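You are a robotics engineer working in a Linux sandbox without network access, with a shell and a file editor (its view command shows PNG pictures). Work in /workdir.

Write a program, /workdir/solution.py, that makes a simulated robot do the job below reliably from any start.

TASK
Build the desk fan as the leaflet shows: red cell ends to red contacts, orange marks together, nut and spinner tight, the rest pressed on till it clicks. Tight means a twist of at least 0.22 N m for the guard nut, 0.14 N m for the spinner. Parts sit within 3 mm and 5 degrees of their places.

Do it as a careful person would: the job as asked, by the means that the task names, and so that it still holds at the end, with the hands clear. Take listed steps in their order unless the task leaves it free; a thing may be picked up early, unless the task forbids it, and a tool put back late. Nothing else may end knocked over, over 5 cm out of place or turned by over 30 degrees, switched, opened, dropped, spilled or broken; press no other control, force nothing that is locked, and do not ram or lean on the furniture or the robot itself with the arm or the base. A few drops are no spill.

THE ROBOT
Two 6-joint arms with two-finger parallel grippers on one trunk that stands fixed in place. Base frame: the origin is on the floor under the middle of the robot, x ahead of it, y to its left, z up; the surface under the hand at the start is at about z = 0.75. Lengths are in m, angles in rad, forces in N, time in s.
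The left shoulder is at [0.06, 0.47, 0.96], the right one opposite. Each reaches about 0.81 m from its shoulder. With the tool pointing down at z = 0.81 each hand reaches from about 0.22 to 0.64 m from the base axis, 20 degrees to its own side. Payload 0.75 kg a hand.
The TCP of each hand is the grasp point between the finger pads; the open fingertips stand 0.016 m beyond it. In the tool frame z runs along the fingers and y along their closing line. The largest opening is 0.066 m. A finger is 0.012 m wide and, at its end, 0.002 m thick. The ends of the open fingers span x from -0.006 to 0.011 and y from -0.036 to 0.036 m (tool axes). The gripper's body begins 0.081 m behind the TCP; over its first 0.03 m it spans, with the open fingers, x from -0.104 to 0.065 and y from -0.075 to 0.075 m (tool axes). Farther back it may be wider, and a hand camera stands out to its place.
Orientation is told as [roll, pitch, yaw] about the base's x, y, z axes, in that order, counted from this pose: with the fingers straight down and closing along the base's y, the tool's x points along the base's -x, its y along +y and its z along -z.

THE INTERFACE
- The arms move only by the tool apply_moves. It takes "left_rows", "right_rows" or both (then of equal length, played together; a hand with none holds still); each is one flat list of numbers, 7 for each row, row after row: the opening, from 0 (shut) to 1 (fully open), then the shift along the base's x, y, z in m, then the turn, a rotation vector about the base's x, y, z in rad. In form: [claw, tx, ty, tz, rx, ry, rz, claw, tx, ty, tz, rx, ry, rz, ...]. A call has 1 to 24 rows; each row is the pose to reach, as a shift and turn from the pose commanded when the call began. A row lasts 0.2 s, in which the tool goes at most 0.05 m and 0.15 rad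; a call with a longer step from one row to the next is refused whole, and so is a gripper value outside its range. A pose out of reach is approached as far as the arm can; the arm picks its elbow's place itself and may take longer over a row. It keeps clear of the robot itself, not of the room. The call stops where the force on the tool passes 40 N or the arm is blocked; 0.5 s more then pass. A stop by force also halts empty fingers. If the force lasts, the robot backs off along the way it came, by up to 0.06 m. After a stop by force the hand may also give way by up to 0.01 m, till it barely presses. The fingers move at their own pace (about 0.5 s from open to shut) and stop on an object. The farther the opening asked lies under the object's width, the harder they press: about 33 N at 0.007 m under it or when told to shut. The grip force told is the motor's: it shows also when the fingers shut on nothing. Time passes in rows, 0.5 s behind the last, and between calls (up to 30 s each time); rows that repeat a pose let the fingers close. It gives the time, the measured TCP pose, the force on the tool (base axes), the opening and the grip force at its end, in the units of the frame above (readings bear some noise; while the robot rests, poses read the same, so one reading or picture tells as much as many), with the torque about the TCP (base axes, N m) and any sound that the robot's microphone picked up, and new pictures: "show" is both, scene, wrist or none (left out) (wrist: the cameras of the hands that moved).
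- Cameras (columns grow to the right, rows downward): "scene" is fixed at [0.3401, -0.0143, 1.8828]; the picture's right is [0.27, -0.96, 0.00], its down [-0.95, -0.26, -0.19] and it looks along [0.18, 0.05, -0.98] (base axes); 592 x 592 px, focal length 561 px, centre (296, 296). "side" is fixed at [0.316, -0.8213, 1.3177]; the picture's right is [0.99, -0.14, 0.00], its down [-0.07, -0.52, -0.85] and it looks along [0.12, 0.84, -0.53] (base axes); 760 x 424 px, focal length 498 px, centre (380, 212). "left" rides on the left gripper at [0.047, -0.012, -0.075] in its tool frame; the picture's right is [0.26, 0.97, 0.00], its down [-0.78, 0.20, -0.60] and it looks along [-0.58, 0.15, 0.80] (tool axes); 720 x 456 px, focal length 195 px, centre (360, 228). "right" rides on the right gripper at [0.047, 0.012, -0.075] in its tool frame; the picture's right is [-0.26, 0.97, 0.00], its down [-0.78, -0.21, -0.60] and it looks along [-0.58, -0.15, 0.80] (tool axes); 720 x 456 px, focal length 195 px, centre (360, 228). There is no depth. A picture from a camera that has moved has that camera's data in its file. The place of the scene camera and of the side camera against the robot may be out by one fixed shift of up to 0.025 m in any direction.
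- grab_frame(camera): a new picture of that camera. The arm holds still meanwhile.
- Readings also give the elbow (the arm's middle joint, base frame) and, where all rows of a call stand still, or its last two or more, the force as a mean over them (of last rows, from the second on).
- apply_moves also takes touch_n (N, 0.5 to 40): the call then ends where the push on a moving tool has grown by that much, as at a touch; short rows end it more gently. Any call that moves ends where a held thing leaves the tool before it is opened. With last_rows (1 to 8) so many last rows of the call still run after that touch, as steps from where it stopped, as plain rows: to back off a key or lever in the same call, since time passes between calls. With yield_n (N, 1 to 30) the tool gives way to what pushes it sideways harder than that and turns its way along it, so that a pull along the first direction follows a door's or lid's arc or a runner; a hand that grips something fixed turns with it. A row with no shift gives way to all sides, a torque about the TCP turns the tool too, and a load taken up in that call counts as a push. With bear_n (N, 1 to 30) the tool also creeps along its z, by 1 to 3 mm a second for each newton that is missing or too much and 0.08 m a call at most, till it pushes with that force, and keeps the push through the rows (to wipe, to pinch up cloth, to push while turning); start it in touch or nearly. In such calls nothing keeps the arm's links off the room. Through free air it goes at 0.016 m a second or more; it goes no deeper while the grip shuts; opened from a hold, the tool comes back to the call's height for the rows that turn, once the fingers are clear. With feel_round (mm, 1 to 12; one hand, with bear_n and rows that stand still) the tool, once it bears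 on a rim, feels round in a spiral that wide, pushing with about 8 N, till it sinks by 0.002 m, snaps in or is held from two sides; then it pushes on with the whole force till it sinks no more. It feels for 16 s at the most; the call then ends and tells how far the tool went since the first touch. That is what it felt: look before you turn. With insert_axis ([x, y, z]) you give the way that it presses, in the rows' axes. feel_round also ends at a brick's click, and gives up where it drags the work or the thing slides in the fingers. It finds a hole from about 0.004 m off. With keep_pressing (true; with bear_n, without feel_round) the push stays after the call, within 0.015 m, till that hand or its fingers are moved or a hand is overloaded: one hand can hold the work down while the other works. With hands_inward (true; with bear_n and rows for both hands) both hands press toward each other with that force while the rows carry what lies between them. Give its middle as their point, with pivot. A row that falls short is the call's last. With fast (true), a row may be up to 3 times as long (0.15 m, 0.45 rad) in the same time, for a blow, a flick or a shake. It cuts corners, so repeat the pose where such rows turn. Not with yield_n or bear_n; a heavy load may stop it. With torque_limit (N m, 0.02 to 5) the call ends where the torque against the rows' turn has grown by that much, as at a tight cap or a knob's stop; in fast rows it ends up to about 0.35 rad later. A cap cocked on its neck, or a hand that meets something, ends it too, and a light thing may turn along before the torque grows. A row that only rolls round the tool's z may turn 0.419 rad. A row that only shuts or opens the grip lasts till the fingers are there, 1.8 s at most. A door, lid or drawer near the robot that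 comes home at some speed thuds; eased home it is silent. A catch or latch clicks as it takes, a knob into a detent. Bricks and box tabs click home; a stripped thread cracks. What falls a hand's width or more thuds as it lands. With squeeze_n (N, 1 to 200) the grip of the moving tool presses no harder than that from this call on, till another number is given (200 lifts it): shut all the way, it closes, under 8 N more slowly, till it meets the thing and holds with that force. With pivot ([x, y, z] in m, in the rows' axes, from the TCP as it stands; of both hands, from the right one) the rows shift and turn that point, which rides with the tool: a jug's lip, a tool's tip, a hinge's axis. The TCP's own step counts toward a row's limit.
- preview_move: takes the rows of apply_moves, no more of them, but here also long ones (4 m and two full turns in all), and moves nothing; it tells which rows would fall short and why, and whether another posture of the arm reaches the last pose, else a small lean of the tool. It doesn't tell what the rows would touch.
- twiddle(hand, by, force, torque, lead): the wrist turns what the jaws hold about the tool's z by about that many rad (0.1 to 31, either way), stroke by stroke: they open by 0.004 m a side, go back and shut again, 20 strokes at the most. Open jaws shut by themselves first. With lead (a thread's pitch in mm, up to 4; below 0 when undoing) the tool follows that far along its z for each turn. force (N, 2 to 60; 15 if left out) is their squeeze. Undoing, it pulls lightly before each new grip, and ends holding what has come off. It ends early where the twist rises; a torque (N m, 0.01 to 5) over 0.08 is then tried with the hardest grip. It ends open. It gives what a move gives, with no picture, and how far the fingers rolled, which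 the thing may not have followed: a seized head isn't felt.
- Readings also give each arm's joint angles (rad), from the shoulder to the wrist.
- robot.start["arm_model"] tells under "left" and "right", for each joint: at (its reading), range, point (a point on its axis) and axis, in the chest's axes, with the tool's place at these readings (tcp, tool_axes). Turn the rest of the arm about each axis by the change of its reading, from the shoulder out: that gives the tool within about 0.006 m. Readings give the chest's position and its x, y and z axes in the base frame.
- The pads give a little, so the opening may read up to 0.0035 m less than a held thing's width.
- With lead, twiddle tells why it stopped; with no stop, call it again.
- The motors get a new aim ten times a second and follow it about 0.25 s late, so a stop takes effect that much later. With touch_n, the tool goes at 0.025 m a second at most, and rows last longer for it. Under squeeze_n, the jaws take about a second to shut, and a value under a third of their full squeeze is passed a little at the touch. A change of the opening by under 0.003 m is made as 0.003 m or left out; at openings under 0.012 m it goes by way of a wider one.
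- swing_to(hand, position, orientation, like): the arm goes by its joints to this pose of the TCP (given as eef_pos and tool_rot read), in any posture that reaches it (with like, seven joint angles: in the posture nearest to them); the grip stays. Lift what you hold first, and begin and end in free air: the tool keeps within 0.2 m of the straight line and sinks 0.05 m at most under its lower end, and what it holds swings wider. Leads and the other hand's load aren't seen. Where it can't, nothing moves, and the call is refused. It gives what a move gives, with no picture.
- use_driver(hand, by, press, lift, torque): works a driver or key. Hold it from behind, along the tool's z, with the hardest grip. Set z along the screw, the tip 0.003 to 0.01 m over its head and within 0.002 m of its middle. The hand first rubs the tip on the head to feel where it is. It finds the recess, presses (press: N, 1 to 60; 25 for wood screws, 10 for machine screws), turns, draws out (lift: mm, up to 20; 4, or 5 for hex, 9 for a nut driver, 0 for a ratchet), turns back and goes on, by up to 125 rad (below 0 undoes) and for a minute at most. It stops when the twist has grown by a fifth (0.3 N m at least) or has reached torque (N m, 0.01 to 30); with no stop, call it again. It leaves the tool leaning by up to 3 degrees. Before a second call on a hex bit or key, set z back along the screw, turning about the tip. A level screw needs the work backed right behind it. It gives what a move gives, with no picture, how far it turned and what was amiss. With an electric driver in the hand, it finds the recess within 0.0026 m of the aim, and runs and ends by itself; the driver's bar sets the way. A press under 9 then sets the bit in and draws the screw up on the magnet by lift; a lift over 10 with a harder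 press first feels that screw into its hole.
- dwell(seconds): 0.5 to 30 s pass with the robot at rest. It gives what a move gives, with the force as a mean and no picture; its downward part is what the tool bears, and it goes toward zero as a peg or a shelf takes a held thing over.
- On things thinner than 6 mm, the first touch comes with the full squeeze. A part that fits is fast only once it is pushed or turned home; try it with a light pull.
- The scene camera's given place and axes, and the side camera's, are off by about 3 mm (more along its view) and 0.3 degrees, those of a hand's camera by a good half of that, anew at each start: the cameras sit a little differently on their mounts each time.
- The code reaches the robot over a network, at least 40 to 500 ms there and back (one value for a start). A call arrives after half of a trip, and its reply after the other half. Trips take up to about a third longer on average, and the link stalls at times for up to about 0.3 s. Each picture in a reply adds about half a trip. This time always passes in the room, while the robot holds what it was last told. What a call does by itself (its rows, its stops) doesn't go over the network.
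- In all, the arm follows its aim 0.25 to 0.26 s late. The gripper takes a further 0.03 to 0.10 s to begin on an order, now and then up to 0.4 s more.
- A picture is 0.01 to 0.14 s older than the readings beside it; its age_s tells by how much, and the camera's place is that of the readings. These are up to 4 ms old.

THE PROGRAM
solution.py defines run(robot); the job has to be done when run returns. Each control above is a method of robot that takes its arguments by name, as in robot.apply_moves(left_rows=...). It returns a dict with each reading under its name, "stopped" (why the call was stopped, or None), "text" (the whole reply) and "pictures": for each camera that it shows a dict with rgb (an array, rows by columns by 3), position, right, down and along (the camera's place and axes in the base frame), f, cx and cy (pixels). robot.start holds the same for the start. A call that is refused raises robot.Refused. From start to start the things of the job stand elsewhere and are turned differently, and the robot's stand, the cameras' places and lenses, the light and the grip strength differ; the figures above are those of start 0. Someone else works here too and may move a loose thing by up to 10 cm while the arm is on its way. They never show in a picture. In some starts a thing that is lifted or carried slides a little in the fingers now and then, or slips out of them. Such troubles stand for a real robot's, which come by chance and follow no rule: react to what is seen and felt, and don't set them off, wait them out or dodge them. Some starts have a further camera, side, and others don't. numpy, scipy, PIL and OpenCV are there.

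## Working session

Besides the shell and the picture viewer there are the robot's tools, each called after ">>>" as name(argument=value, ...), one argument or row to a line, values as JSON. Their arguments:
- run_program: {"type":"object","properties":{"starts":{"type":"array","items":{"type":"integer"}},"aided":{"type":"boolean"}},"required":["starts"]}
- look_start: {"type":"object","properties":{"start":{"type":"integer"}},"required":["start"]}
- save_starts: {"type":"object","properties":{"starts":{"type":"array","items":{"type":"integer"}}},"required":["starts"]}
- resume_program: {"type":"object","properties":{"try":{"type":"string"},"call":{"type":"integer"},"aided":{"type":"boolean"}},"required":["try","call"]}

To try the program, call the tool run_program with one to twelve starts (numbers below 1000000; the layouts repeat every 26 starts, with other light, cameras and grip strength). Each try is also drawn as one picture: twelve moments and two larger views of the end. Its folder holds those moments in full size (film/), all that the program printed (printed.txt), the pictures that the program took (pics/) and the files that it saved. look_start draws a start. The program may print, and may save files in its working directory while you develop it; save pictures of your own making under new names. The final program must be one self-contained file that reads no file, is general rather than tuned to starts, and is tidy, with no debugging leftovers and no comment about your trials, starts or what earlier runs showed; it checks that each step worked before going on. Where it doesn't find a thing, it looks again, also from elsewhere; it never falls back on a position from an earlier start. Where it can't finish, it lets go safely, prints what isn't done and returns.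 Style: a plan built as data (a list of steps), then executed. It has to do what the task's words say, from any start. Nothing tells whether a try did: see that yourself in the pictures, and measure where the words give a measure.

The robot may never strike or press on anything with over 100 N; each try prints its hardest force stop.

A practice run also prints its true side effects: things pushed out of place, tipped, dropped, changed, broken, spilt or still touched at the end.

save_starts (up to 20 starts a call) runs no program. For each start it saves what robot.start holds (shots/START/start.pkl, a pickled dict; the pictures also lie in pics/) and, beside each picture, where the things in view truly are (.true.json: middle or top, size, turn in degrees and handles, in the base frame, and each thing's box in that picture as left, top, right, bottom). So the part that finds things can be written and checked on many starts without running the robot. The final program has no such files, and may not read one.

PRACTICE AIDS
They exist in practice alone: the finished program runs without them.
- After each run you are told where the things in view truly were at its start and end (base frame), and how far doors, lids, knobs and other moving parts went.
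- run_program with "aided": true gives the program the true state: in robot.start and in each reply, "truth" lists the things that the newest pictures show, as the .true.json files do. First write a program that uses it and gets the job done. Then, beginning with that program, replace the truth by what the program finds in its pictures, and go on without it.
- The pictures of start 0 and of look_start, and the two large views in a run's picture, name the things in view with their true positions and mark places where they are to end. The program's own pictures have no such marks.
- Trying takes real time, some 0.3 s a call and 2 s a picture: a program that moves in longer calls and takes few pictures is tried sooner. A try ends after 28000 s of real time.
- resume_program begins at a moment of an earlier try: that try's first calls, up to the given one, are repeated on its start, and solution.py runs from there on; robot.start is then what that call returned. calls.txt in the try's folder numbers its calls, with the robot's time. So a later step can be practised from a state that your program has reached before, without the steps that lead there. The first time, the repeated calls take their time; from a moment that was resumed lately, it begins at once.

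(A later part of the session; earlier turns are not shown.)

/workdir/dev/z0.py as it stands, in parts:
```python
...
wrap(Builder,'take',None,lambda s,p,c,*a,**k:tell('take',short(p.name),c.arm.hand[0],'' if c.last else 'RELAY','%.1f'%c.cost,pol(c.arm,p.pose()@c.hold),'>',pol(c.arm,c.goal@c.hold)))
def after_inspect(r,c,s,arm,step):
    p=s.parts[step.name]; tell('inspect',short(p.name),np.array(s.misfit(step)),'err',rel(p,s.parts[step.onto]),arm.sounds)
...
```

```bash
cd /workdir && sed -i 's/def after_inspect(r,c,s,arm,step):/def after_inspect(r,c,s,arm,step,*a):/' dev/z0.py && sed -n 120,150p src/i_skills.py && cat src/h_plan.py src/g_bench.py
```

```text
    # ------------------------------------------------------------ the building site

    def height_of(self, step):
        below = [self.height_of(other) for other in self.plan if other.name == step.onto]
        return step.seat[2] * MM + sum(below)

    def keep_off(self, step):
        """How far from the fan's axis a part has to lie, to be out of the way and yet to be got at in its turn."""
        high = self.height_of(step) + step.shape.top > 60 * MM
        return (0.14 + step.shape.radius) if high else (0.1 + step.shape.extent)

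    def in_the_way(self, site):
        return [step for step in self.plan[1:] for part in [self.parts[step.name]]
                if part.known and not part.parent and length(part.middle()[:2] - site) < self.keep_off(step)]

    def choose_site(self):
        """A place between the arms that both reach at the fan's full height, with little in the way."""
        middle = np.mean([arm.stand.place()[:2] for arm in self.bench.arms], axis=0)
        sites = middle + [(x, y) for x in (0.245, 0.26, 0.275) for y in (-0.045, -0.03, -0.015)]
        reach = np.max([length(sites - arm.stand.place()[:2]) for arm in self.bench.arms], axis=0)
        costs = (40 * reach + [len(self.in_the_way(site)) for site in sites]
                 + 10 * ramp(on_map(depth_in(1 - self.bench.foreign), sites), 0.085, 0.06))
        return sites[costs.argmin()]

    def clear_site(self, but=None):
        for step in self.in_the_way(self.site):
            if step is not but:
                part = self.parts[step.name]
                self.bench.find(part)
                self.shift(part, *Planner(self.bench, part).stations(self.site, self.keep_off(step)))

# ---------------------------------------------------------------- choosing arm, grip and way

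TILTS = (0, 8, 16, 24, 32, 40, 48, 56, 64)
RELAY = 6.0


def holds_on(part):
    """The poses of the tool in a part's frame that hold it, and what is to be said against each."""
    grip = part.grip
    if part.shape is CELL:
        holds = np.vstack([grip.holds(range(42, 139, 8), depth) for depth in (4.5, 1.5)])
        return holds, np.repeat([0, 1.5], len(holds) // 2) + 2 * abs(holds[:, 2, 2])
    fallen = part.shape.small and part.tilt() > 15 * DEG
    holds = grip.holds(range(0, 181, 9) if fallen else TILTS)
    return holds, 0.7 * (holds[:, 2, 2] > -np.cos(12 * DEG))


def on_map(chart, points):
    """The chart's values under the points."""
    cells = np.clip((points[..., :2] - MAP[0, 0]) / GRID + 0.5, 0, np.array(chart.shape) - 1).astype(int)
    return chart[cells[..., 0], cells[..., 1]]


def depth_in(mask):
    return cv2.distanceTransform(np.uint8(mask), cv2.DIST_L2, 5) * GRID


@dataclass
class Carry:
    """One arm takes the part in a hold and brings it to a goal: its last one, or a place to change the grip."""
    arm: Arm
    hold: np.ndarray
    goal: np.ndarray
    last: bool
    cost: float


class Planner:
    """Weighs the ways to handle one part."""

    def __init__(self, bench, part):
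        self.bench, self.part = bench, part
        self.holds, self.hold_costs = holds_on(part)

    def hindrance(self, tools, width):
        """What speaks against the gripper coming down to these poses: all that is near, and the table."""
        cloud = gripper_cloud(width * MM)
        room = np.min([self.bench.room(cloud, raised(tools, height), self.bench.group(self.part))
                       for height in (0, 0.02, 0.05)], axis=0)
        points = placed(tools, cloud)
        hand = points[:, -len(HAND_CLOUD):]
        over_table = np.minimum(points[..., 2].min(1) + 2 * MM, hand[..., 2].min(1) - 5 * MM) - TABLE
        overhang = (on_map(depth_in(self.bench.foreign), hand) * (hand[..., 2] < TABLE + 0.13)).max(1)
        cost = 4 * ramp(room, 14 * MM, 0) ** 2 + 2 * ramp(over_table, 4 * MM, 0) + 3 * ramp(overhang, 0.02, 0.06)
        return np.where(np.minimum(room, over_table) > 0.5 * MM, cost, np.inf)

    def weighed(self, tools, costs, width=None, count=200):
        """The costs with the hindrance added; only the `count` cheapest different poses are kept."""
        order = np.argsort(costs, axis=None)[:np.isfinite(costs).sum()]
        result = np.full(costs.size, np.inf)
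        if len(order):
            tools = tools.reshape(-1, 4, 4)[order]
            _, first, same = np.unique((tools.reshape(-1, 16) @ np.sqrt(np.arange(2, 18))).round(6), True, True)
            extra, kept = np.full(len(first), np.inf), np.argsort(first)[:count]
            extra[kept] = self.hindrance(tools[first[kept]], self.part.grip.width + 5 if width is None else width)
            result[order] = costs.ravel()[order] + extra[same]
        return result.reshape(costs.shape)

    def taking(self, arm):
        """The cost of taking the part in each hold."""
        tools = self.part.pose() @ self.holds
        return self.weighed(tools, arm.strain(tools) + self.hold_costs)

    def stations(self, site, keep_off):
        """Poses on free spots of the table where the part can be set down, and their costs."""
        shape = self.part.shape
        spots = np.stack(np.meshgrid(np.arange(0.29, 0.7, 0.025), np.arange(-0.45, 0.46, 0.025)), -1).reshape(-1, 2)
        room = on_map(depth_in(1 - self.bench.foreign), spots) + 0.01
        for other in self.bench.known(but=[self.part]):
            tall = ramp(other.cloud()[:, 2].max() - TABLE, 0.04, 0.1)
            spread_out = length(other.cloud()[:, :2] - other.middle()[:2]).max()
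            room = np.minimum(room, length(spots - other.middle()[:2]) - spread_out - 0.06 * tall)
        room -= shape.extent if shape is CELL else shape.radius
        reaches = np.array([length(spots - arm.shoulder[:2]) for arm in self.bench.arms])
        costs = (2 * ramp(room, 0.08, 0.02) ** 2 + 2 * length(spots - self.part.middle()[:2]) + length(spots - site)
                 + 2 * ramp(reaches.min(0), 0.52, 0.6) + ramp(spots[:, 0] - shape.radius, 0.3, 0.22)
                 + np.where((room > 0.015) & (length(spots - site) > keep_off + 0.01), 0, np.inf))
        order = np.argsort(costs)
        at_each_reach = (order[np.unique(np.clip(reach[order], 0.5, 0.74) // 0.02, True)[1]] for reach in reaches)
        best = np.unique(np.concatenate([order[:10], *at_each_reach]))
        tilts = [90] if shape is CELL else [0, 90] if self.part.tilt() > 60 * DEG else [0]
        ways = [(tilt * DEG, direction * DEG) for tilt in tilts for direction in range(0, 360, 20)]
        return np.array([shape.resting(*spot, *way) for spot in spots[best] for way in ways]), np.repeat(costs[best], len(ways))

    def direct(self, goals, goal_costs=0.0, last=True):
        """The cheapest Carry to one of the goals."""
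        carries = []
        for arm in self.bench.arms:
            taking = self.taking(arm)
            usable = np.isfinite(taking) | (np.arange(len(taking)) == 0)
            tools = goals[:, None] @ self.holds[usable]
            costs = self.weighed(tools, taking[usable] + arm.strain(tools) + np.reshape(goal_costs, (-1, 1)))
            goal, hold = np.unravel_index(costs.argmin(), costs.shape)
            carries.append(Carry(arm, self.holds[usable][hold], goals[goal], last, costs.min()))
        return min(carries, key=lambda carry: carry.cost)

    def toward(self, goals, site, keep_off):
        """The first Carry on the cheapest way to one of the goals, with up to two changes of grip."""
        direct = self.direct(goals)
        if direct.cost < RELAY:
            return direct
        stations, station_costs = self.stations(site, keep_off)
        tools = goals[:, None] @ self.holds
        strains = np.array([arm.strain(stations[:, None] @ self.holds) for arm in self.bench.arms])
        in_hand = np.array([self.weighed(tools, arm.strain(tools), count=400).min(0) for arm in self.bench.arms])
        for _ in range(2):
            onward = (strains + (in_hand + self.hold_costs)[:, None]).min((0, 2)) + station_costs + RELAY
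            in_hand = np.minimum(in_hand, (strains + onward[:, None]).min(1))
        return min(direct, self.direct(stations, onward, last=False), key=lambda carry: carry.cost)

    def reaching(self, holds, width):
        """The arm and the hold, out of these, that suit best for work on the part where it is."""
        tools = self.part.pose() @ holds
        costs = np.array([self.weighed(tools, arm.strain(tools), width) + 2 * length(arm.tool.place() - self.part.place())
                          for arm in self.bench.arms])
        if np.isinf(costs.min()):
            raise Trouble(f"no arm reaches the {self.part.name}")
        arm, hold = np.unravel_index(costs.argmin(), costs.shape)
        return self.bench.arms[arm], holds[hold]
# ---------------------------------------------------------------- looking and moving about the bench

def polar(arm, frame):
    """A pose of the tool as heading and distance from the shoulder, height, tilt outward, lean and roll."""
    away = frame[:2, 3] - arm.shoulder[:2]
    turn = about_y(np.pi) @ about_z(-heading(away)) @ frame
    pitch, lean, roll = Rotation.from_matrix(turn[:3, :3]).as_euler("YXZ")
    return np.array([heading(away), length(away), frame[2, 3], -pitch, lean, roll])


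def from_polar(arm, direction, distance, z, tilt=0.0, lean=0.0, roll=0.0):
    return (pose((*arm.shoulder[:2], z), direction * UP) @ pose((distance, 0, 0), (0, np.pi - tilt, 0))
            @ about_x(lean) @ about_z(roll))


def straight(start, end, pitch):
    """Poses from behind `start` up to `end`."""
    step = difference(start, end)
    count = 1 + int(max(length(step[:3]) / pitch, length(step[3:]) / 0.12))
    return [pose(start[:3, 3] + share * step[:3], share * step[3:]) @ pose(turn=start[:3, :3])
            for share in np.arange(1, count + 1) / count]


# Poses, as in `polar` for the left arm, from which a hand looks the table over: degrees, m, m, degrees, degrees.
SURVEY = [(-40, 0.42, 1.0, 0, 0), (-45, 0.52, 0.9, 0, -80), (-25, 0.45, 0.9, -15, 0), (-15, 0.45, 0.9, 0, 80),
          (-15, 0.55, 0.9, 25, 0)]
LOOKOUTS = [(-62, 0.45, 1.03, 0, 0), (-38, 0.55, 1.0, 20, 0), (-10, 0.55, 1.0, 20, 0), (-15, 0.3, 1.0, 0, 0)]

# By how much a part may have shifted since it was last seen: first as is usual, then after a mishap.
ON_TABLE = spread((1, 1, 0.2), (0, 0, 1.5)), spread((6, 6, 0.2), (0, 0, 8))
PROPPED = spread(1.5, 3), spread((6, 6, 4), 8)
IN_HAND = spread((0.6, 0.25, 0.6), (0.8, 1.5, 1)), spread((4, 0.6, 4), (3, 12, 6))
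SEATED = spread((0.7, 0.7, 1.2), 1.2), spread(4, 7)
ON_THREAD = (spread((0.2, 0.2, 2), 0.3),)
CARRIED_OFF = ON_TABLE[0], spread((50, 50, 0), (0, 0, 5))

FIT_ENOUGH = 0.25


class Bench:
    """The arms, the parts and what is in the way."""

    def __init__(self, robot, shapes):
        self.robot = robot
        self.belief = Belief()
        self.camera = Body(self.belief, None, View.told_pose(robot.start["pictures"]["scene"]), spread(12, 0.35))
        self.arms = [Arm(robot, self.belief, hand) for hand in ("left", "right")]
        self.parts = {name: Part(self.belief, name, shape) for name, shape in shapes.items()}
        self.foreign = np.zeros(MAP.shape[:2], np.uint8)
        for arm in self.arms:
            self.belief.absorb([Outline(View(robot.start["pictures"][arm.hand], arm.camera), Fingers(arm), [])])

    def known(self, but=()):
        return [part for part in self.parts.values() if part.known and part not in but]

    def missing(self):
        return [part for part in self.parts.values() if not part.known]

    def group(self, *parts):
        """These parts and all that sits on them."""
        return [other for other in self.known() if any(other.rides_on(part) for part in parts)]

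    def nearer_arm(self, place):
        return min(self.arms, key=lambda arm: length(place[:2] - arm.shoulder[:2]))

    # ------------------------------------------------------------ looking

    def outlines(self, view, parts):
        return [Outline(view, part, self.known(but=[part])) for part in parts]

    def look(self, arm, *unsure):
        """Takes a picture with a hand's camera and corrects the arm by all parts in it but the unsure ones."""
        view = arm.view()
        unsure = self.group(*unsure, *(part for part in self.known() if part.strayed))
        self.belief.absorb(self.outlines(view, self.known(but=unsure)))
        return view

    def refit(self, view, part, doubts, frame=None, least=20):
        """Fits a part, with all that sits on it, to the picture; a wider doubt has to earn its place.

        Tells how well they agree, or None if fewer than `least` edge points are in sight.
        """
        before, outcomes = self.belief.saved(), []
        if agreement(self.outlines(view, self.group(part)))[1] < least:
            return None
        for rank, doubt in enumerate(doubts):
            self.belief.restore(before)
            part.loosen(pose(part.middle()) if frame is None else frame, doubt)
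            self.belief.absorb(self.outlines(view, self.group(part)))
            fit, count = agreement(self.outlines(view, self.group(part)))
            if rank == 0 or fit > FIT_ENOUGH:
                outcomes.append((fit - rank * (0.06 + 1 / np.sqrt(count + 1)), fit, self.belief.saved()))
        _, fit, state = max(outcomes, key=lambda outcome: outcome[0])
        self.belief.restore(state)
        return fit

    def likeness(self, view, part, reach=0.0, steps=1):
        view.explain(self.known(but=[part]))
        return Guess(part.shape, part.pose()).improved(view, self.known(but=[part]), reach, steps).score

    def pick_out(self, view, parts, fallen):
        """Finds what the picture shows of these parts on the table, the large ones first."""
        for small in (False, True):
            view.explain(self.known())
            wanted = [part for part in parts if part.shape.small == small]
            for part, guess in share_out(view, {part: sightings(view, part.shape, self.known(), fallen) for part in wanted}):
                self.adopt(view, part, guess)

    def adopt(self, view, part, guess):
        part.put(None, guess.frame)
        part.known = True
        part.loosen(pose(part.middle()), spread((20, 20, 0), (0, 0, 5)))
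        self.belief.absorb(self.outlines(view, [part]), search=False)
        part.loosen(pose(part.middle()), (PROPPED if part.shape is CELL else ON_TABLE)[0])

    def overview(self, fallen=True):
        """Checks by the scene camera that the loose parts are where they were, and looks for the missing ones."""
        view = View(self.robot.grab_frame(camera="scene")["pictures"]["scene"], self.camera)
        view.open *= view.outside(cloud for arm in self.arms for cloud in arm.clouds())
        for part in self.known():
            group = self.group(part)
            in_sight = view.shows(view.project(part.cloud())) & ~hidden_by(self.known(group), part.cloud(), view.eye())
            if part.parent or in_sight.mean() < 0.9:
                continue
            if group == [part] and self.likeness(view, part, 5 * MM, 11) < 0.5:
                part.lose()
            elif group != [part] and agreement(self.outlines(view, group))[0] < 0.3:
                self.refit(view, part, CARRIED_OFF)
        self.pick_out(view, self.missing(), fallen)
        seen = from_above(view, view.outside(part.cloud() for part in self.known()), TABLE) > 0.9
        foreign = np.uint8(seen & (from_above(view, view.paint("green"), TABLE) < 0.5))
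        self.foreign[seen] = cv2.morphologyEx(foreign, cv2.MORPH_OPEN, np.ones((4, 4)))[seen]

    def tour(self, arm, stops):
        """Takes a hand's camera round these poses, yielding its pictures."""
        for direction, distance, z, tilt, roll in stops:
            goal = from_polar(arm, arm.side * direction * DEG, distance, z, tilt * DEG, 0, arm.side * roll * DEG)
            self.travel(arm, goal, above=True)
            yield self.look(arm)

    def survey(self):
        """Finds the parts and learns the errors of both arms from them."""
        for arm in sorted(self.arms, key=lambda arm: arm.tool.place()[0]):
            self.park(arm)
        self.overview(fallen=False)
        for arm in self.arms:
            for view in self.tour(arm, SURVEY):
                self.pick_out(view, self.missing(), fallen=False)

    def examine(self, part):
        """Sees from close by how a part lies."""
        arm = self.nearer_arm(part.middle())
        direction, distance, z = polar(arm, pose(part.middle()))[:3]
        arm.opening = FULL_OPENING
        aim = from_polar(arm, direction, distance, z, 45 * DEG * ramp(distance, 0.5, 0.75))
        self.travel(arm, aim @ along_z(-0.08), above=True)
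        part.lose()
        view = self.look(arm)
        view.explain(self.known())
        as_thought = Guess(part.shape, part.pose()).improved(view, self.known(), 5 * MM, 21)
        for _, guess in share_out(view, {part: best_of([as_thought, *sightings(view, part.shape, self.known(), True)])}):
            self.adopt(view, part, guess)

    def find(self, part):
        """Makes sure that the part's place is known, looking from ever more places."""
        self.overview()
        if not part.known:
            for arm in self.arms:
                self.park(arm)
            self.overview()
        for arm in sorted(self.arms, key=lambda arm: arm is not self.nearer_arm(part.place())):
            views = self.tour(arm, LOOKOUTS)
            while not part.known and (view := next(views, None)):
                self.pick_out(view, [part], fallen=True)
        if part.known and part.strayed:
            self.examine(part)
        if not part.known:
            raise Trouble(f"the {part.name} is not to be seen")
        part.strayed = False

    # ------------------------------------------------------------ moving

    def room(self, cloud, frames, but=()):
        """For each pose, how far the cloud keeps from all parts except those in `but`."""
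        points = placed(np.asarray(frames), cloud)
        gaps = np.full(len(points), Shape.MARGIN * MM)
        low, high = points.min(1), points.max(1)
        for part in self.known(but):
            frame = part.pose()
            near = length(np.clip(frame[:3, 3], low, high) - frame[:3, 3]) < part.shape.extent + 0.03
            if near.any():
                gaps[near] = np.minimum(gaps[near], part.shape.gap(moved(inverse(frame), points[near])).min(1))
        return gaps

    def route(self, arm, goal, above):
        """Poses that lead up and across, no higher than needed, and down to the goal unless `above` will do."""
        start, end = polar(arm, arm.tool.pose()), polar(arm, goal)
        cloud = gripper_cloud(max(arm.width, arm.opening))
        if arm.load:
            cloud = np.vstack([cloud, moved(arm.load.local, arm.load.shape.cloud)])

        def within_reach(direction, distance, z, tilt, lean, roll):
            wrist_height = min(z + LINKS[5] * np.cos(tilt) * np.cos(lean) - arm.shoulder[2], 0.55)
            distance = min(distance, np.sqrt(0.597 ** 2 - wrist_height ** 2) + LINKS[5] * np.sin(tilt))
            frame = from_polar(arm, direction, distance, z, tilt, lean, roll)
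            twist, bend = arm.angles_for(frame)[3:5]
            if tilt > 0 and bend * np.cos(twist) < 0.15:
                return within_reach(direction, distance, z, tilt - 2 * DEG, lean, roll)
            return frame

        def leg(first, last):
            change = (last - first) / [0.06, 0.035, 0.03, 0.1, 0.1, 0.11]
            return [within_reach(*values) for values in np.linspace(first, last, 2 + int(length(change)))]

        for height in max(start[2], end[2]) + np.arange(0, 0.32, 0.02):
            first, last = (np.r_[values[:2], height, values[3:]] for values in (start, end))
            across = leg(first, last)
            lowest = placed(np.array(across), cloud)[..., 2].min()
            if min(self.room(cloud, across, self.group(arm.load)).min(), lowest - TABLE) > 18 * MM:
                down = leg(last, end)[1:-1] + [goal]
                if above:
                    down = down[:np.cumprod(self.room(cloud, down, self.group(arm.load)) > 18 * MM).sum()]
                return leg(start, first)[1:-1] + across + down
        raise Trouble(f"the {arm.hand} arm finds no free way")

    def drive(self, arm, goal, above=False):
        """Goes to the goal by a free way. One stop is put down to the friction of a stretched arm."""
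        for _ in range(2):
            step = difference(arm.tool.pose(), goal)
            near = length(step[:2]) < 8 * MM and length(step[3:]) < 0.15
            *way, end = [arm.tool.pose(), goal] if near else self.route(arm, goal, above)
            arm.trim = np.zeros(6)
            if arm.follow(way + straight(way[-1], end, 12 * MM) + [end, end]):
                return
        raise Trouble(f"the {arm.hand} arm was stopped on its way")

    def park(self, arm):
        goal = from_polar(arm, -arm.side * 88 * DEG, 0.24, 1.02)
        if length(goal[:3, 3] - arm.tool.place()) > 0.05:
            self.drive(arm, goal)

    def travel(self, arm, goal, above=False):
        """Goes to the goal, once the other arm is out of the way."""
        self.park(self.arms[arm is self.arms[0]])
        self.drive(arm, goal, above)

    def lift(self, arm, height):
        arm.follow(straight(arm.tool.pose(), raised(arm.tool.pose(), height), 12 * MM))
```

```bash
cd /workdir && cat src/e_arm.py src/b_shapes.py
```

```text
# ---------------------------------------------------------------- the arms

LINKS = (0.0, 0.3059, 0.3, 0.0, 0.0, 0.2)
AXES = np.eye(3)[[2, 1, 1, 2, 1, 2]]
JOINTS_FROM = np.array([-2.9, -1.5, 0.25, -1.2, 0.2, -2.8])
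JOINTS_TO = np.array([2.9, 1.36, 2.7, 1.2, 2.12, 2.8])


def chain(angles):
    """The frames at the end of each link, counted from the shoulder."""
    frames = [np.eye(4)]
    for axis, angle, link in zip(AXES, angles, LINKS):
        step = pose(turn=axis * angle)
        step[:3, 3] = step[:3, 2] * link
        frames.append(frames[-1] @ step)
    return frames


def joint_angles(tools):
    """The angles that give these poses of the tool, counted from the shoulder, or come nearest to them."""
    upper, fore = LINKS[1:3]
    x, y, z, place = np.moveaxis(tools[..., :3, :], -1, 0)
    wrist = place - LINKS[5] * z
    waist = heading(wrist)
    elbow = np.arccos(np.clip((length(wrist) ** 2 - upper ** 2 - fore ** 2) / (2 * upper * fore), -1, 1))
    lift = (np.arctan2(length(wrist[..., :2]), wrist[..., 2])
            - np.arctan2(fore * np.sin(elbow), upper + fore * np.cos(elbow)))
    aside = np.stack([-np.sin(waist), np.cos(waist), 0 * waist], -1)
    along = np.cross(aside, UP) * np.sin(lift + elbow)[..., None] + UP * np.cos(lift + elbow)[..., None]
    twist = np.arctan2((z * aside).sum(-1), (z * np.cross(aside, along)).sum(-1))
    bend = np.arccos(np.clip((z * along).sum(-1), -1, 1))
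    roll = np.arctan2((y * along).sum(-1), -(x * along).sum(-1))
    return np.stack([waist, lift, elbow, twist, bend, roll], -1)


def levers_of(angles):
    """How far the elbow, the wrist and the tool stand out from the joint before each."""
    return np.take(LINKS, [1, 2, 5]) * np.sin(np.cumsum(angles[[1, 2, 4]]))


def sag_of(angles):
    """How far each joint hangs beyond its command under the arm's weight."""
    upper, fore, hand = levers_of(angles)
    return np.array([0, 2.6 * (upper + fore) + 0.5 * hand - 0.15, 0.42 + 0.6 * hand, 0, 1.6 * hand, 0]) * DEG


def play_of(angles):
    """How far each joint's command has to lead to overcome its friction."""
    return np.array([0.14, 0.28 + 1.17 * levers_of(angles)[:2].sum(), 0.42, 0.2, 0.28, 0.15]) * DEG


def give_of(angles):
    """How far each joint's command has to lead for the tool to press straight down with 1 N."""
    upper, fore, hand = levers_of(angles)
    return np.array([0, 0.3 * (upper + fore + hand), 0.27 * (fore + hand), 0, 1.5 * hand, 0]) * DEG


class Joints(Body):
    """The links of an arm. Its six unknown numbers are the errors of the joints' readings."""

    def __init__(self, belief, parent):
        super().__init__(belief, parent, pose(), np.array([0.7, 0.7, 0.7, 2, 2, 2]) * DEG)
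        self.angles, self.errors = np.zeros(6), np.zeros(6)

    def nudge(self, change):
        self.errors = self.errors + change
        self.local = chain(self.angles + self.errors)[-1]

    def own_jacobian(self):
        frames = self.parent.pose() @ np.array(chain(self.angles + self.errors)[:-1])
        axes = np.einsum("nij,nj->ni", frames[:, :3, :3], AXES)
        return np.c_[np.cross(frames[:, :3, 3], axes), axes].T


class Arm:
    """One arm. Poses given to it and taken from it are true poses in the room, as far as they are known."""

    SLACK = spread(0.4, 0.15)

    def __init__(self, robot, belief, hand):
        self.robot, self.hand = robot, hand
        self.side = 1 if hand == "left" else -1
        self.senses = np.where(AXES[:, 2], -self.side, 1)
        self.shoulder = np.add(robot.start["arm_model"][hand]["point"][1], robot.start["chest position"])
        self.stand = Body(belief, None, pose(self.shoulder), spread(8, 0.4))
        self.joints = Joints(belief, self.stand)
        self.tool = Body(belief, self.joints, pose(), self.SLACK)
        self.opening = FULL_OPENING
        self.load, self.load_width = None, 0.0
        self.sounds = []
        self.note(robot.start)
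        self.mount = inverse(self.tool.pose()) @ View.told_pose(robot.start["pictures"][hand])
        self.camera = Body(belief, self.tool, self.mount, spread(2.2, 0.2))
        self.last_look = self.tool.pose()
        self.command = self.joints.angles - sag_of(self.joints.angles)
        self.trim = np.zeros(6)

    def note(self, reply):
        self.reply = reply
        self.sounds += re.findall("snap|click|pop|crack", str(reply.get("heard")))
        self.width = reply[self.hand + "_gripper_width"]
        turn = Rotation.from_euler("xyz", reply[self.hand + "_tool_rot"]).as_matrix()
        self.note_pose(pose(reply[self.hand + "_eef_pos"], turn) @ about_y(np.pi))

    def moved_by(self, reply, command):
        """Takes note of a move's outcome. Tells whether it ran to its end."""
        self.note(reply)
        self.command = self.joints.angles if reply["stopped"] else command
        if self.load and (self.width < 0.5 * self.load_width - 1.5 * MM or "left the tool" in str(reply["stopped"])):
            part, self.load = self.load, None
            part.lose()
            raise Trouble(f"the {part.name} slipped out of the {self.hand} hand")
        return not reply["stopped"]

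    def note_pose(self, told):
        self.joints.angles = joint_angles(pose(-self.shoulder) @ told)
        self.joints.nudge(0)

    def angles_for(self, goal):
        """What the joints read when the tool is truly at the goal."""
        return joint_angles(inverse(self.stand.pose()) @ goal @ inverse(self.tool.local)) - self.joints.errors

    def strain(self, goals):
        """How awkward these poses are for the arm; infinite where it can't work."""
        angles = self.angles_for(raised(goals, 20 * MM))
        _, _, elbow, twist, bend, roll = np.moveaxis(abs(angles), -1, 0)
        strain = (5 * ramp(elbow, 1, 0.2) ** 2 + twist ** 2 + 1.5 * ramp(bend, 0.6, 0.2) ** 2 + 0.1 * roll ** 2
                  + 2 * ramp(roll, 2, 3) + 1.5 * np.arccos(np.clip(-goals[..., 2, 2], -1, 1)))
        return np.where(((angles > JOINTS_FROM) & (angles < JOINTS_TO)).all(-1), strain, np.inf)

    def rest_command(self, angles):
        """The command under which the joints rest at these angles."""
        return angles - sag_of(angles) + self.trim

    def swing(self, command):
        """Gives the command as an absolute pose, which is more exact than rows are."""
        frame = pose(self.shoulder) @ chain(command)[-1] @ about_y(np.pi)
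        reply = self.robot.swing_to(hand=self.hand, position=frame[:3, 3].tolist(),
                                    orientation=Rotation.from_matrix(frame[:3, :3]).as_euler("xyz").tolist(),
                                    like=np.insert(command * self.senses, 2, 0).tolist())
        return self.moved_by(reply, command)

    def swing_joints(self, angles):
        return self.swing(self.rest_command(angles) + np.sign(angles - self.joints.angles) * play_of(angles))

    def send(self, commands, **options):
        """Plays one row for each set of joint commands, with the present opening."""
        for first in range(0, len(commands), 24):
            start, batch = chain(self.command)[-1], commands[first:first + 24]
            rows = [(self.opening / FULL_OPENING, *difference(start, chain(command)[-1])) for command in batch]
            reply = self.robot.apply_moves(**{self.hand + "_rows": np.ravel(rows).round(7).tolist()}, **options)
            if not self.moved_by(reply, batch[-1]):
                return False
        return True

    def steer(self, waypoints, **options):
        """Moves through these joint angles, with each joint's command leading by its play."""
        angles, commands = self.joints.angles, [self.command]
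        lead = self.command - self.rest_command(angles)
        for wanted in waypoints:
            play = play_of(wanted)
            lead = np.clip(np.clip(lead, -play, play) + 5 * (wanted - angles), -play, play)
            angles, start, end = wanted, commands[-1], self.rest_command(wanted) + lead
            step = difference(chain(start)[-1], chain(end)[-1])
            bending = abs(end[2] - start[2]) / (0.11 * max(min(end[2], start[2]), 0.15))
            count = 1 + int(max(length(step[:3]) / 0.045, length(step[3:]) / 0.14, bending))
            commands += list(np.linspace(start, end, count + 1)[1:])
        return self.send(commands[1:], **options)

    def follow(self, goals, **options):
        return self.steer([self.angles_for(goal) for goal in goals], **options)

    def settle(self, goal, within=2.5 * MM):
        """Comes down on the goal with every joint sliding the way that it will go on, so that no play is left."""
        wanted = self.angles_for(goal)
        onward = self.angles_for(raised(goal, -5 * MM)) - wanted
        way = np.where(onward < 0, -1, 1)
        stride = way * np.maximum(abs(onward), np.array([0.2, 0.7, 0.6, 0.4, 0.5, 0.3]) * DEG)
        lead = way * play_of(wanted)
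        for _ in range(3):
            self.swing_joints(wanted - 2 * stride)
            self.swing(self.rest_command(wanted - stride) + lead)
            self.trim = np.clip(self.trim + 0.8 * (wanted - stride - self.joints.angles), -DEG, DEG)
            self.swing(self.rest_command(wanted) + lead)
            if length(self.tool.place()[:2] - goal[:2, 3]) < within:
                break

    def sink_to(self, height):
        """Goes on straight down till the tool is at this height, or rests on something."""
        for _ in range(2):
            depth = self.tool.place()[2] - height
            if depth > 1.2 * MM:
                self.swing(joint_angles(raised(chain(self.command)[-1], -depth)))

    def bear(self, force):
        """Presses straight down with the force where the tool stands, keeping the wrist's twist."""
        angles = self.joints.angles
        self.swing(np.r_[(self.rest_command(angles) + (force + 3) * give_of(angles))[:5], self.command[5]])

    def push(self):
        return self.reply[self.hand + "_force"][2]

    def clicked(self):
        return self.sounds[-1:] in (["snap"], ["click"])

    def press(self, goal, force):
        """Aims at the goal and beyond it, so as to press straight down with the force."""
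        wanted = self.angles_for(goal)
        end = self.rest_command(wanted) + (force + 3) * give_of(wanted)
        return self.send([*np.linspace(self.command, end, 6)[1:], end])

    def relax(self):
        """Takes all push off the tool where it stands."""
        return self.send(np.linspace(self.command, self.rest_command(self.joints.angles), 4)[1:])

    def set_opening(self, opening, **options):
        self.opening = min(opening, FULL_OPENING)
        return self.send([self.command], **options)

    def view(self):
        """A picture of the hand's camera, with the gripper left out."""
        picture = self.robot.grab_frame(camera=self.hand)["pictures"][self.hand]
        self.note_pose(View.told_pose(picture) @ inverse(self.mount))
        view = View(picture, self.camera)
        step = difference(self.last_look, self.tool.pose())
        kept = 0.95 * np.exp(-length(step[:3]) / 0.15 - length(step[3:]))
        self.tool.nudge((kept - 1) * difference(pose(), self.tool.local))
        self.tool.scale_doubt(kept)
        self.last_look = self.tool.pose()
        self.tool.loosen(self.last_look, self.SLACK * np.sqrt(1 - kept ** 2))
        fingers = [(piece + [0, self.width / 2, 0]) * [1, side, 1] for side in (-1, 1) for piece in FINGER_PIECES]
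        view.open *= view.outside(moved(self.last_look, piece) for piece in [RAIL, *fingers])
        return view

    def clouds(self):
        """Clouds of points whose hulls hold the upper arm, the forearm and the hand."""
        joints = [moved(self.stand.pose(), frame[:3, 3]) for frame in chain(self.joints.angles)[1:4]]
        ball = 55 * MM * np.vstack([circle(1, 0, 8), UP, -UP])
        return [*(np.vstack([start + ball, end + ball]) for start, end in zip(joints, joints[1:])),
                moved(self.tool.pose(), gripper_cloud(self.width))]


class Fingers:
    """The open fingers of an arm, in the guise of a part: their edges tell how its camera sits."""

    def __init__(self, arm):
        edges = [(FINGER_EDGES + [0, arm.width / 2, 0]) * [1, side, 1] for side in (-1, 1)]
        self.shape = Shape([(0, -200), (1, -200), (0, -201)], rings=[], lines=np.vstack(edges) / MM)
        self.pose, self.jacobian = arm.tool.pose, arm.tool.jacobian
# ---------------------------------------------------------------- shapes of the parts

@dataclass(frozen=True)
class Grip:
    """Where the fingertips go on a part, in mm.

    width: between them; low: their height on the part if they come from its top;
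    high: the same if they come from its foot; aside: how far off its axis, for a rim.
    """
    width: float
    low: float
    high: float = 0.0
    aside: float = 0.0

    def holds(self, tilts, depth=5):
        """Poses of the tool in the part's frame, all round it, at these tilts (degrees) from its axis."""
        frames, rolls = [], spins(180 if max(tilts) > 90 else 360)
        for tilt in tilts:
            height = np.interp(tilt, [0, 50, 130, 180], [self.low, self.low + 3.5, self.high - 3.5, self.high])
            for aside in {self.aside, -self.aside}:
                tips = np.array([depth * np.sin(tilt * DEG), aside, height]) * MM
                frames.extend(pose(tips, (0, np.pi - tilt * DEG, 0)) @ rolls @ inverse(FINGERTIPS))
        return (spins(10)[:, None] @ np.array(frames)).reshape(-1, 4, 4)


class Shape:
    """A part as a solid of revolution about z. Measures are given in mm.

    profile: corners (r, z) of its section; rings: circles (r, z) that show as
    edges; walls: cylinders (r, from z, to z) whose outlines show; lines: further
    edges, as polylines; lumps: balls (x, y, z, r) that stand out of the section;
    paint: its main colour; marks: places (x, y, z, colour) that tell it from others;
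    period: after how many degrees of turning it looks the same again.
    """

    MARGIN = 60

    def __init__(self, profile, rings, walls=(), lines=(), lumps=(), paint="pale", marks=(), period=1, grip=None):
        self.paint, self.marks, self.period, self.grip = paint, marks, period, grip
        self.profile = np.array(profile, float) * MM
        self.rings = np.reshape(rings, (-1, 2)) * MM
        self.walls = np.reshape(walls, (-1, 3)) * MM
        self.bars = np.reshape([pair for line in lines for pair in zip(line, line[1:])], (-1, 2, 3)) * MM
        self.lumps = np.reshape(lumps, (-1, 4)) * MM
        self.radius, self.top = self.profile.max(0)
        self.foot = self.profile[:, 1].min()
        self.small = self.radius < 30 * MM
        self.extent = length(self.profile).max()
        corners = np.round((self.profile - [0, self.foot]) / MM).astype(np.int32) + [0, self.MARGIN]
        air = np.ones(tuple(corners.max(0)[::-1] + self.MARGIN), np.uint8)
        cv2.fillPoly(air, [corners], 0)
        self.gaps = cv2.distanceTransform(air, cv2.DIST_L2, 5) * MM
        self.cloud = np.vstack([circle(r, z, 8 + int(r / (3 * MM))) for r, z in self.profile])
        z, r = np.nonzero(air == 0)
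        random = np.random.default_rng(0)
        some, angle = random.choice(len(r), 150, p=r / r.sum()), random.uniform(0, 2 * np.pi, 150)
        r, z = r[some] * MM, (z[some] - self.MARGIN) * MM + self.foot
        self.filling = np.c_[r * np.cos(angle), r * np.sin(angle), z]
        self.middle = z.mean()

    def resting(self, x, y, tilt=0.0, direction=0.0):
        """The part's pose on the table, with its middle over (x, y) and its axis tilted toward the direction."""
        height = np.max(self.profile @ [np.sin(tilt), -np.cos(tilt)]) + self.middle * np.cos(tilt)
        return pose((x, y, TABLE + height), direction * UP) @ about_y(tilt) @ along_z(-self.middle)

    def gap(self, points):
        """How far points are from the part, up to MARGIN."""
        row = np.clip((points[..., 2] - self.foot) / MM + self.MARGIN + 0.5, 0, self.gaps.shape[0] - 1)
        column = np.minimum(np.hypot(points[..., 0], points[..., 1]) / MM + 0.5, self.gaps.shape[1] - 1)
        gap = self.gaps[row.astype(int), column.astype(int)]
        for lump in self.lumps:
            gap = np.minimum(gap, length(points - lump[:3]) - lump[3])
        return gap

    def hides(self, points, eye):
        """Which of the points lie behind the part as seen from the eye."""
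        distance = length(eye - points)[:, None]
        ray = (eye - points) / distance
        (r0, z0), (r1, z1) = self.profile.T, np.roll(self.profile, -1, 0).T
        rise = np.where(abs(z1 - z0) < 1e-6, 1e-6, z1 - z0)
        slope = (r1 - r0) / rise
        radius, growth = r0 + slope * (points[:, 2:] - z0), slope * ray[:, 2:]
        a = (ray[:, :2] ** 2).sum(1, keepdims=True) - growth ** 2
        b = (points[:, :2] * ray[:, :2]).sum(1, keepdims=True) - radius * growth
        c = (points[:, :2] ** 2).sum(1, keepdims=True) - radius ** 2
        square = b * b - a * c
        hidden = np.zeros(len(points), bool)
        for sign in (-1, 1):
            way = (sign * np.sqrt(np.maximum(square, 0)) - b) / (a + 1e-18)
            share = (points[:, 2:] + way * ray[:, 2:] - z0) / rise
            hidden |= ((square > 0) & (way > 0.4 * MM) & (way < distance) & (share >= 0) & (share <= 1)).any(1)
        return hidden

    def edges(self, eye, pitch):
        """Points about `pitch` apart on the edges that the eye sees, and the edges' directions."""
        points, directions = [], []
        for r, z in self.rings:
            points.append(circle(r, z, int(np.clip(2 * np.pi * r / pitch, 12, 120))))
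            directions.append(np.cross(UP, points[-1]))
        aside = length(eye[:2])
        for r, low, high in self.walls:
            if aside < 1.1 * r:
                continue
            count = int(max(1, (high - low) / pitch * aside / length(eye - low * UP)))
            heights = low + (high - low) * (np.arange(count) + 0.5) / count
            for angle in heading(eye) + np.array([-1, 1]) * np.arccos(r / aside):
                points.append(np.outer(heights, UP) + [r * np.cos(angle), r * np.sin(angle), 0])
                directions.append(np.tile(UP, (count, 1)))
        for start, end in self.bars:
            count = int(max(1, length(end - start) / pitch))
            points.append(start + np.outer((np.arange(count) + 0.5) / count, end - start))
            directions.append(np.tile(end - start, (count, 1)))
        points, directions = np.vstack(points), np.vstack(directions)
        seen = ~self.hides(points, eye)
        return points[seen], directions[seen]


def rectangle(x0, x1, y0, y1, z):
    return [(x0, y0, z), (x1, y0, z), (x1, y1, z), (x0, y1, z), (x0, y0, z)]


def hoop(radius, z, x, y):
    return circle(radius, z, 16, x, y)[[*range(16), 0]]


BLADE = np.array([(20.7, -7.3, 4.1), (36.1, -13.8, 3.2), (47.8, -16.4, 2.6), (56, -13.8, 2.9), (62.7, -6.1, 4),
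                  (65.9, 9.3, 6.6), (60.9, 26.9, 10.1), (52.4, 35.4, 12.8), (46, 34.5, 14.1), (34.8, 18.8, 13.7),
                  (26, 11.1, 13)])

BASE = Shape(
    [(0, 0), (68, 0), (70, 2), (70, 26), (68, 26), (67, 25), (67, 5), (16, 5), (16, 24), (13, 24), (12, 23),
     (12, 5), (0, 5)],
    rings=[(70, 26), (67, 25), (67, 5), (16, 5), (16, 24), (12, 23), (70, 2)],
    walls=[(70, 2, 26), (16, 5, 24)],
    lines=[rectangle(23.5, 58.5, -17.3, 17.3, 7), hoop(11, 17, -42, 0)],
    lumps=[(x, y, 16, 6) for x in (-35, 35) for y in (-43, 43)],
    paint="blue", marks=[(-35, -38, 20, "red"), (-35, 38, 20, "red"), (0, -71.5, 25, "red"), (-42, 0, 17, "pale"),
                         (50, -10, 7, "green"), (32, 10, 7, "green")],
    period=360, grip=Grip(3, 9, 16, 68.5))
CELL = Shape(
    [(0, -32.5), (9, -32.5), (9, 32.5), (0, 32.5)],
    rings=[(9, -32.5), (9, 32.5)], walls=[(9, -32.5, 32.5)],
    paint="lime", marks=[(0, 0, -29, "red"), (0, 0, 25, "lime")], grip=Grip(18, -3.5, 3.5))
LID = Shape(
    [(14, 0), (66, 0), (66, 6), (70, 6), (70, 10), (21, 10), (21, 26), (15.5, 26), (14, 24.4)],
    rings=[(70, 10), (70, 6), (14, 24.4), (21, 26), (21, 10)],
    lines=[[(-7, -69, 10.5), (-7, -60, 10.5), (7, -60, 10.5), (7, -69, 10.5)]],
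    lumps=[(46, 0, 16, 4)],
    marks=[(-3, -66, 10.5, "red"), (3, -66, 10.5, "red")], period=360, grip=Grip(42, 13, 20))
WHEEL = Shape(
    [(0, 0), (10.8, 0), (10.8, 18), (0, 18)],
    rings=[(10.8, 0), (10.8, 18)], walls=[(10.8, 0, 18)],
    paint="blue", grip=Grip(21.6, 4, 14))
COLUMN = Shape(
    [(0, 0), (10.5, 0), (12, 1.8), (12, 21), (14.2, 21), (14.2, 73), (13, 74), (9, 74), (9, 84.6), (7.5, 86), (0, 86)],
    rings=[(14.2, 73), (9, 84.6), (12, 1.8), (9, 74), (14.2, 21), (14.2, 60), (14.2, 56.4)],
    walls=[(12, 2, 20), (14.2, 21, 73), (9, 74, 84)],
    paint="blue", marks=[(0, 0, 83, "pale")], grip=Grip(28.4, 47, 45))
POD = Shape(
    [(0, 0), (22, 0), (27, 8), (27, 44), (12, 44), (12, 61), (10, 63.5), (4, 63.5), (4, 99), (2, 101), (0, 101)],
    rings=[(22, 0), (27, 44), (12, 44), (27, 8), (12, 61), (4, 99)],
    walls=[(27, 8, 44), (12, 44, 61), (4, 64, 99)],
    paint="blue", marks=[(x, y, 58, "pale") for x in (-5, 5) for y in (-5, 5)], grip=Grip(54, 22, 30))
GUARD = Shape(
    [(12.2, 0), (58, 0), (75, 22), (75, 44), (73, 44), (72, 43), (72, 22), (57, 3), (12.2, 3)],
    rings=[(75, 44), (72, 43), (72, 22), (75, 22), (12.2, 3), (28, 3)], walls=[(75, 22, 44)],
    marks=[(0, 0, 2, "green")], grip=Grip(3, 26, 33, 73.5))
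NUT = Shape(
    [(12.2, 0), (19.5, 0), (19.5, 16), (12.2, 16)],
    rings=[(12.2, 0), (19.5, 0), (19.5, 16), (12.2, 16)], walls=[(19.5, 0, 16)],
    grip=Grip(39, 4, 12))
PROPELLER = Shape(
    [(4, 0), (66, 1), (66, 2), (18, 2), (18, 23), (4, 23)],
    rings=[(18, 23), (4, 23)],
    lines=[moved(about_z(72 * DEG * k), BLADE) for k in range(5)],
    paint="any", period=72, grip=Grip(36, 14.5, 21))
SPINNER = Shape(
    [(0, 0), (13.7, 0), (13.7, 12.6), (12, 16), (0, 16)],
    rings=[(13.7, 0), (13.7, 12.6), (12, 16)], walls=[(13.7, 0, 12.6)],
    grip=Grip(27.4, 3.5, 11.5))
DOME = Shape(
    [(69, 0), (70, 0), (71.5, 2), (71.5, 6.5), (75, 6.5), (75, 14.2), (69, 14.2), (22, 30), (22, 42), (13, 42),
     (12, 41), (12, 34.5), (0, 34.5), (0, 28), (22, 28), (69, 12)],
    rings=[(75, 6.5), (75, 14.2), (69, 14.2), (22, 42), (12, 41), (12, 34.5), (71.5, 2), (22, 30)],
    walls=[(75, 6.5, 14.2)],
    marks=[(0, 0, 38, "pale")], grip=Grip(44, 32.5, 39))
CAP = Shape(
    [(0, 0), (10.5, 0), (12, 1.5), (12, 7.5), (17, 7.5), (17, 15.3), (14, 18), (0, 18)],
    rings=[(12, 1.5), (17, 7.5), (17, 15.3), (14, 18)], walls=[(17, 7.5, 15.3)],
    paint="blue", grip=Grip(34, 8.5, 14.5))

FINGERTIPS = pose((2 * MM, 0, 16 * MM))

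# One finger in the tool frame, with y counted from the face of its pad: the edges that
# locate a hand's camera, and the convex pieces that cover the finger in its pictures.
FINGER_EDGES = np.array([[(5.61, 0.14, 16.4), (-1.14, -0.01, 16.0)], [(-2.46, 0.23, 14.63), (-24.12, 6.17, -46.61)],
                         [(7.87, 2.6, 16.17), (15.84, 18.16, -21.94)], [(10.61, 6.26, -43.9), (17.89, 7.17, -51.58)],
                         [(13.3, 7.81, -55.52), (4.39, 7.48, -55.66)]]) * MM
FINGER_PIECES = [np.array(piece) * MM for piece in (
    [(7, 0, 17), (7.5, 2.6, 17), (-2.7, 0, 17), (-2.7, 2.6, 17), (-29.5, 7.5, -52), (17, 20, -27), (18.3, 8, -58)],
    [(15, 19, -20), (18.8, 6.5, -39), (25, 8, -50), (24, 30, -42), (27, 32, -52), (18.3, 9, -60), (22, 32, -62)],
    [(-29.5, 7.5, -52), (18.3, 8, -58), (20, 32, -62), (18, 12, -78), (-30, 12, -80), (18, 34, -78)])]
RAIL = np.array([(x, y, z) for x in (-40, 22) for y in (-80, 80) for z in (-74, -84)]) * MM


def box_points(xs, ys, zs, pitch):
    """Points on the faces of a box whose ranges are given in mm."""
    grid = np.stack(np.meshgrid(*(np.linspace(a, b, 2 + int((b - a) / pitch)) for a, b in (xs, ys, zs))), -1)
    grid = grid.reshape(-1, 3)
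    return grid[((grid == grid.min(0)) | (grid == grid.max(0))).any(1)] * MM


FINGER_CLOUD = np.array([(x, y, 16 - back) for back in (0, 5, 10, 17, 25, 35, 45, 57, 70, 85)
                         for x in (-3 - 0.36 * back, 2 - 0.08 * back, 7.5 + 0.22 * back)
                         for y in (0.09 * back, 2.5 + 0.41 * back)]) * MM
HAND_CLOUD = np.vstack([box_points((-60, 35), (-78, 78), (-125, -73), 15),
                        box_points((-130, 68), (-40, 40), (-125, -73), 15),
                        box_points((-45, 45), (-45, 45), (-240, -150), 30)])


def gripper_cloud(opening):
    finger = FINGER_CLOUD + [0, opening / 2, 0]
    return np.vstack([finger, finger * [1, -1, 1], HAND_CLOUD])
```

```bash
cd /workdir && dev/S 040_start52 | tail -22; dev/S 040_start74 | tail -8
```

```text
## 040_start52: 5 overview missing ['base', 'cell1', 'cell2', 'lid'] -> []
28 == base t=79|30 take column r 2.7 61/16/0/-1 > 39/16/0/-1|53 take pod r 1.3 57/8/-1/-6 > 53/8/-1/-9|75 take base l 6.5 59/5/-7/-55 > 55/8/1/6|80 refit base -0.0 415 [-0. -0. 0. 0. 0. 0.] vs truth [81. 61.8 -0.1]|80 TROUBLE the base is not where it was|86 adopt base 0.98 [491. 13.3 750.] tilt 0 [3.5 12.3 0.] [(0, -90)]|86 overview missing ['base'] -> []|89 adopt base 0.94 [491.5 13.1 750.] tilt 0 [4. 12.1 0.] [(0, -90)]|89 take base l 5.6 56/0/0/-86 > 53/0/0/-14
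115 == first cell t=210|116 take cell1 l 3.1 40/1/2/54 > 51/0/0/-69|130 hover err [0.6 -0.4 -1.3] [(2, -171)]|136 laid [0.8 0.6 1.]|143 inspect cell1 [0.5 -0.9 1.4] err [0.1 0.2 -0.9] ['snap']
144 == second cell t=249|145 take cell2 l 5.7 52/-5/7/129 > 58/2/-8/-72|159 hover err [1.4 0.2 -0.9] [(0, -171)]|168 laid [0.8 3.6 1.1]|175 inspect cell2 [0.4 0.6 2.] err [0.2 0.5 0.6] ['snap']
176 == lid t=295|177 take lid l 3.0 66/24/4/8 > 54/24/4/8|192 hover err [-0.5 -0.4 -0.1] [(0, -170)]|194 hover err [-0.2 0.1 0.6] [(0, -170)]|202 laid [0.2 1.4 0.2]|207 inspect lid [0.6 1.6 0.2] err [-0.2 0.5 0.6] []|207 tamp|209 inspect lid [0.5 1.2 0.2] err [-0.3 0.4 0.2] []|220 inspect lid [1.6 0.2 0.2] err [0.4 1.5 0.2] ['snap']
221 == speed wheel t=352|222 take wheel l 2.5 40/8/2/16 > 53/-1/8/94|234 hover err [-1.3 -2.6 -1.6] [(2, -79)]|240 refit wheel 0.37 38 [-5.1 -2. 0.4 -4.7 15. -0.1] vs truth [-1.2 6.4 0.4]|243 hover err [-2.2 -1.8 -4.7] [(3, -99)]|249 laid [2.3 5. 0.5]|257 TROUBLE the speed wheel lies askew|263 take wheel l inf 53/-1/1/55 > 53/0/0/104|263 TROUBLE there is no way to get hold of the speed wheel|264 take wheel l inf 53/-1/1/55 > 53/0/0/104|264 TROUBLE there is no way to get hold of the speed wheel|265 take wheel l inf 53/-1/1/55 > 53/0/0/104|265 TROUBLE there is no way to get hold of the speed wheel|266 take wheel l inf 53/-1/1/55 > 53/0/0/104|266 TROUBLE there is no way to get hold of the speed wheel|267 take wheel l inf 53/-1/1/55 > 53/0/0/104|267 TROUBLE there is no way to get hold of the speed wheel|268 take wheel l inf 53/-1/1/55 > 53/0/0/104|268 TROUBLE there is no way to get hold of the speed wheel|
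## 040_start74: 3 overview missing ['base', 'cell1', 'cell2', 'lid'] -> []
26 == base t=73|28 take cell1 l 1.7 57/10/0/-91 > 42/2/10/-12|54 take base r 7.1 64/20/-13/-31 > 58/14/20/54
79 == first cell t=157|80 take cell1 l 3.1 42/2/0/-11 > 50/0/0/-81|95 hover err [1.1 0.2 -1.1] [(2, -162)]|101 laid [1. -0.3 0.5]|108 inspect cell1 [0.1 -0.8 0.4] err [-0. 0.5 -0.8] ['snap']
109 == second cell t=201|110 take cell2 l 4.7 38/0/1/-69 > 58/0/0/-83|122 hover err [1.1 0.9 -1.6] [(3, -161)]|131 laid [1.4 1. 0.6]|138 inspect cell2 [0.3 -1.3 0.4] err [0.4 1.1 -1.3] ['snap']
139 == lid t=237|140 take lid l 2.1 62/16/-2/-8 > 54/16/2/7|153 hover err [-0.1 0. 0.1] [(0, -161)]|155 hover err [-0.5 0.6 0.2] [(0, -161)]|164 laid [0.5 1.2 0.2]|169 inspect lid [0.2 1.3 0.2] err [0.2 -0.9 0.3] []|169 tamp|171 inspect lid [1.1 1.1 0.2] err [0.1 0.1 0.1] []|182 inspect lid [1.5 -0.1 0.2] err [-0.8 1.3 -0.1] ['snap']
183 == speed wheel t=291|184 take wheel l 1.7 50/0/0/-6 > 54/0/0/3|196 hover err [0.4 -1.3 -1.] [(2, 52)]|202 laid [1. -1. 0.8]|209 inspect wheel [1. -4.7 3.] err [0.7 -1.6 -4.6] ['snap']
210 == column t=321|211 take column l inf 90/0/0/-41 > 54/0/0/97|211 TROUBLE there is no way to get hold of the column|217 take column l inf 90/0/0/-41 > 54/0/0/97|217 TROUBLE there is no way to get hold of the column|218 take column l inf 90/0/0/-41 > 54/0/0/97|218 TROUBLE there is no way to get hold of the column|219 take column l inf 90/0/0/-41 > 54/0/0/97|219 TROUBLE there is no way to get hold of the column|220 take column l inf 90/0/0/-41 > 54/0/0/97|220 TROUBLE there is no way to get hold of the column|221 take column l inf 90/0/0/-41 > 54/0/0/97|221 TROUBLE there is no way to get hold of the column|222 take column l inf 90/0/0/-41 > 54/0/0/97|222 TROUBLE there is no way to get hold of the column|
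```

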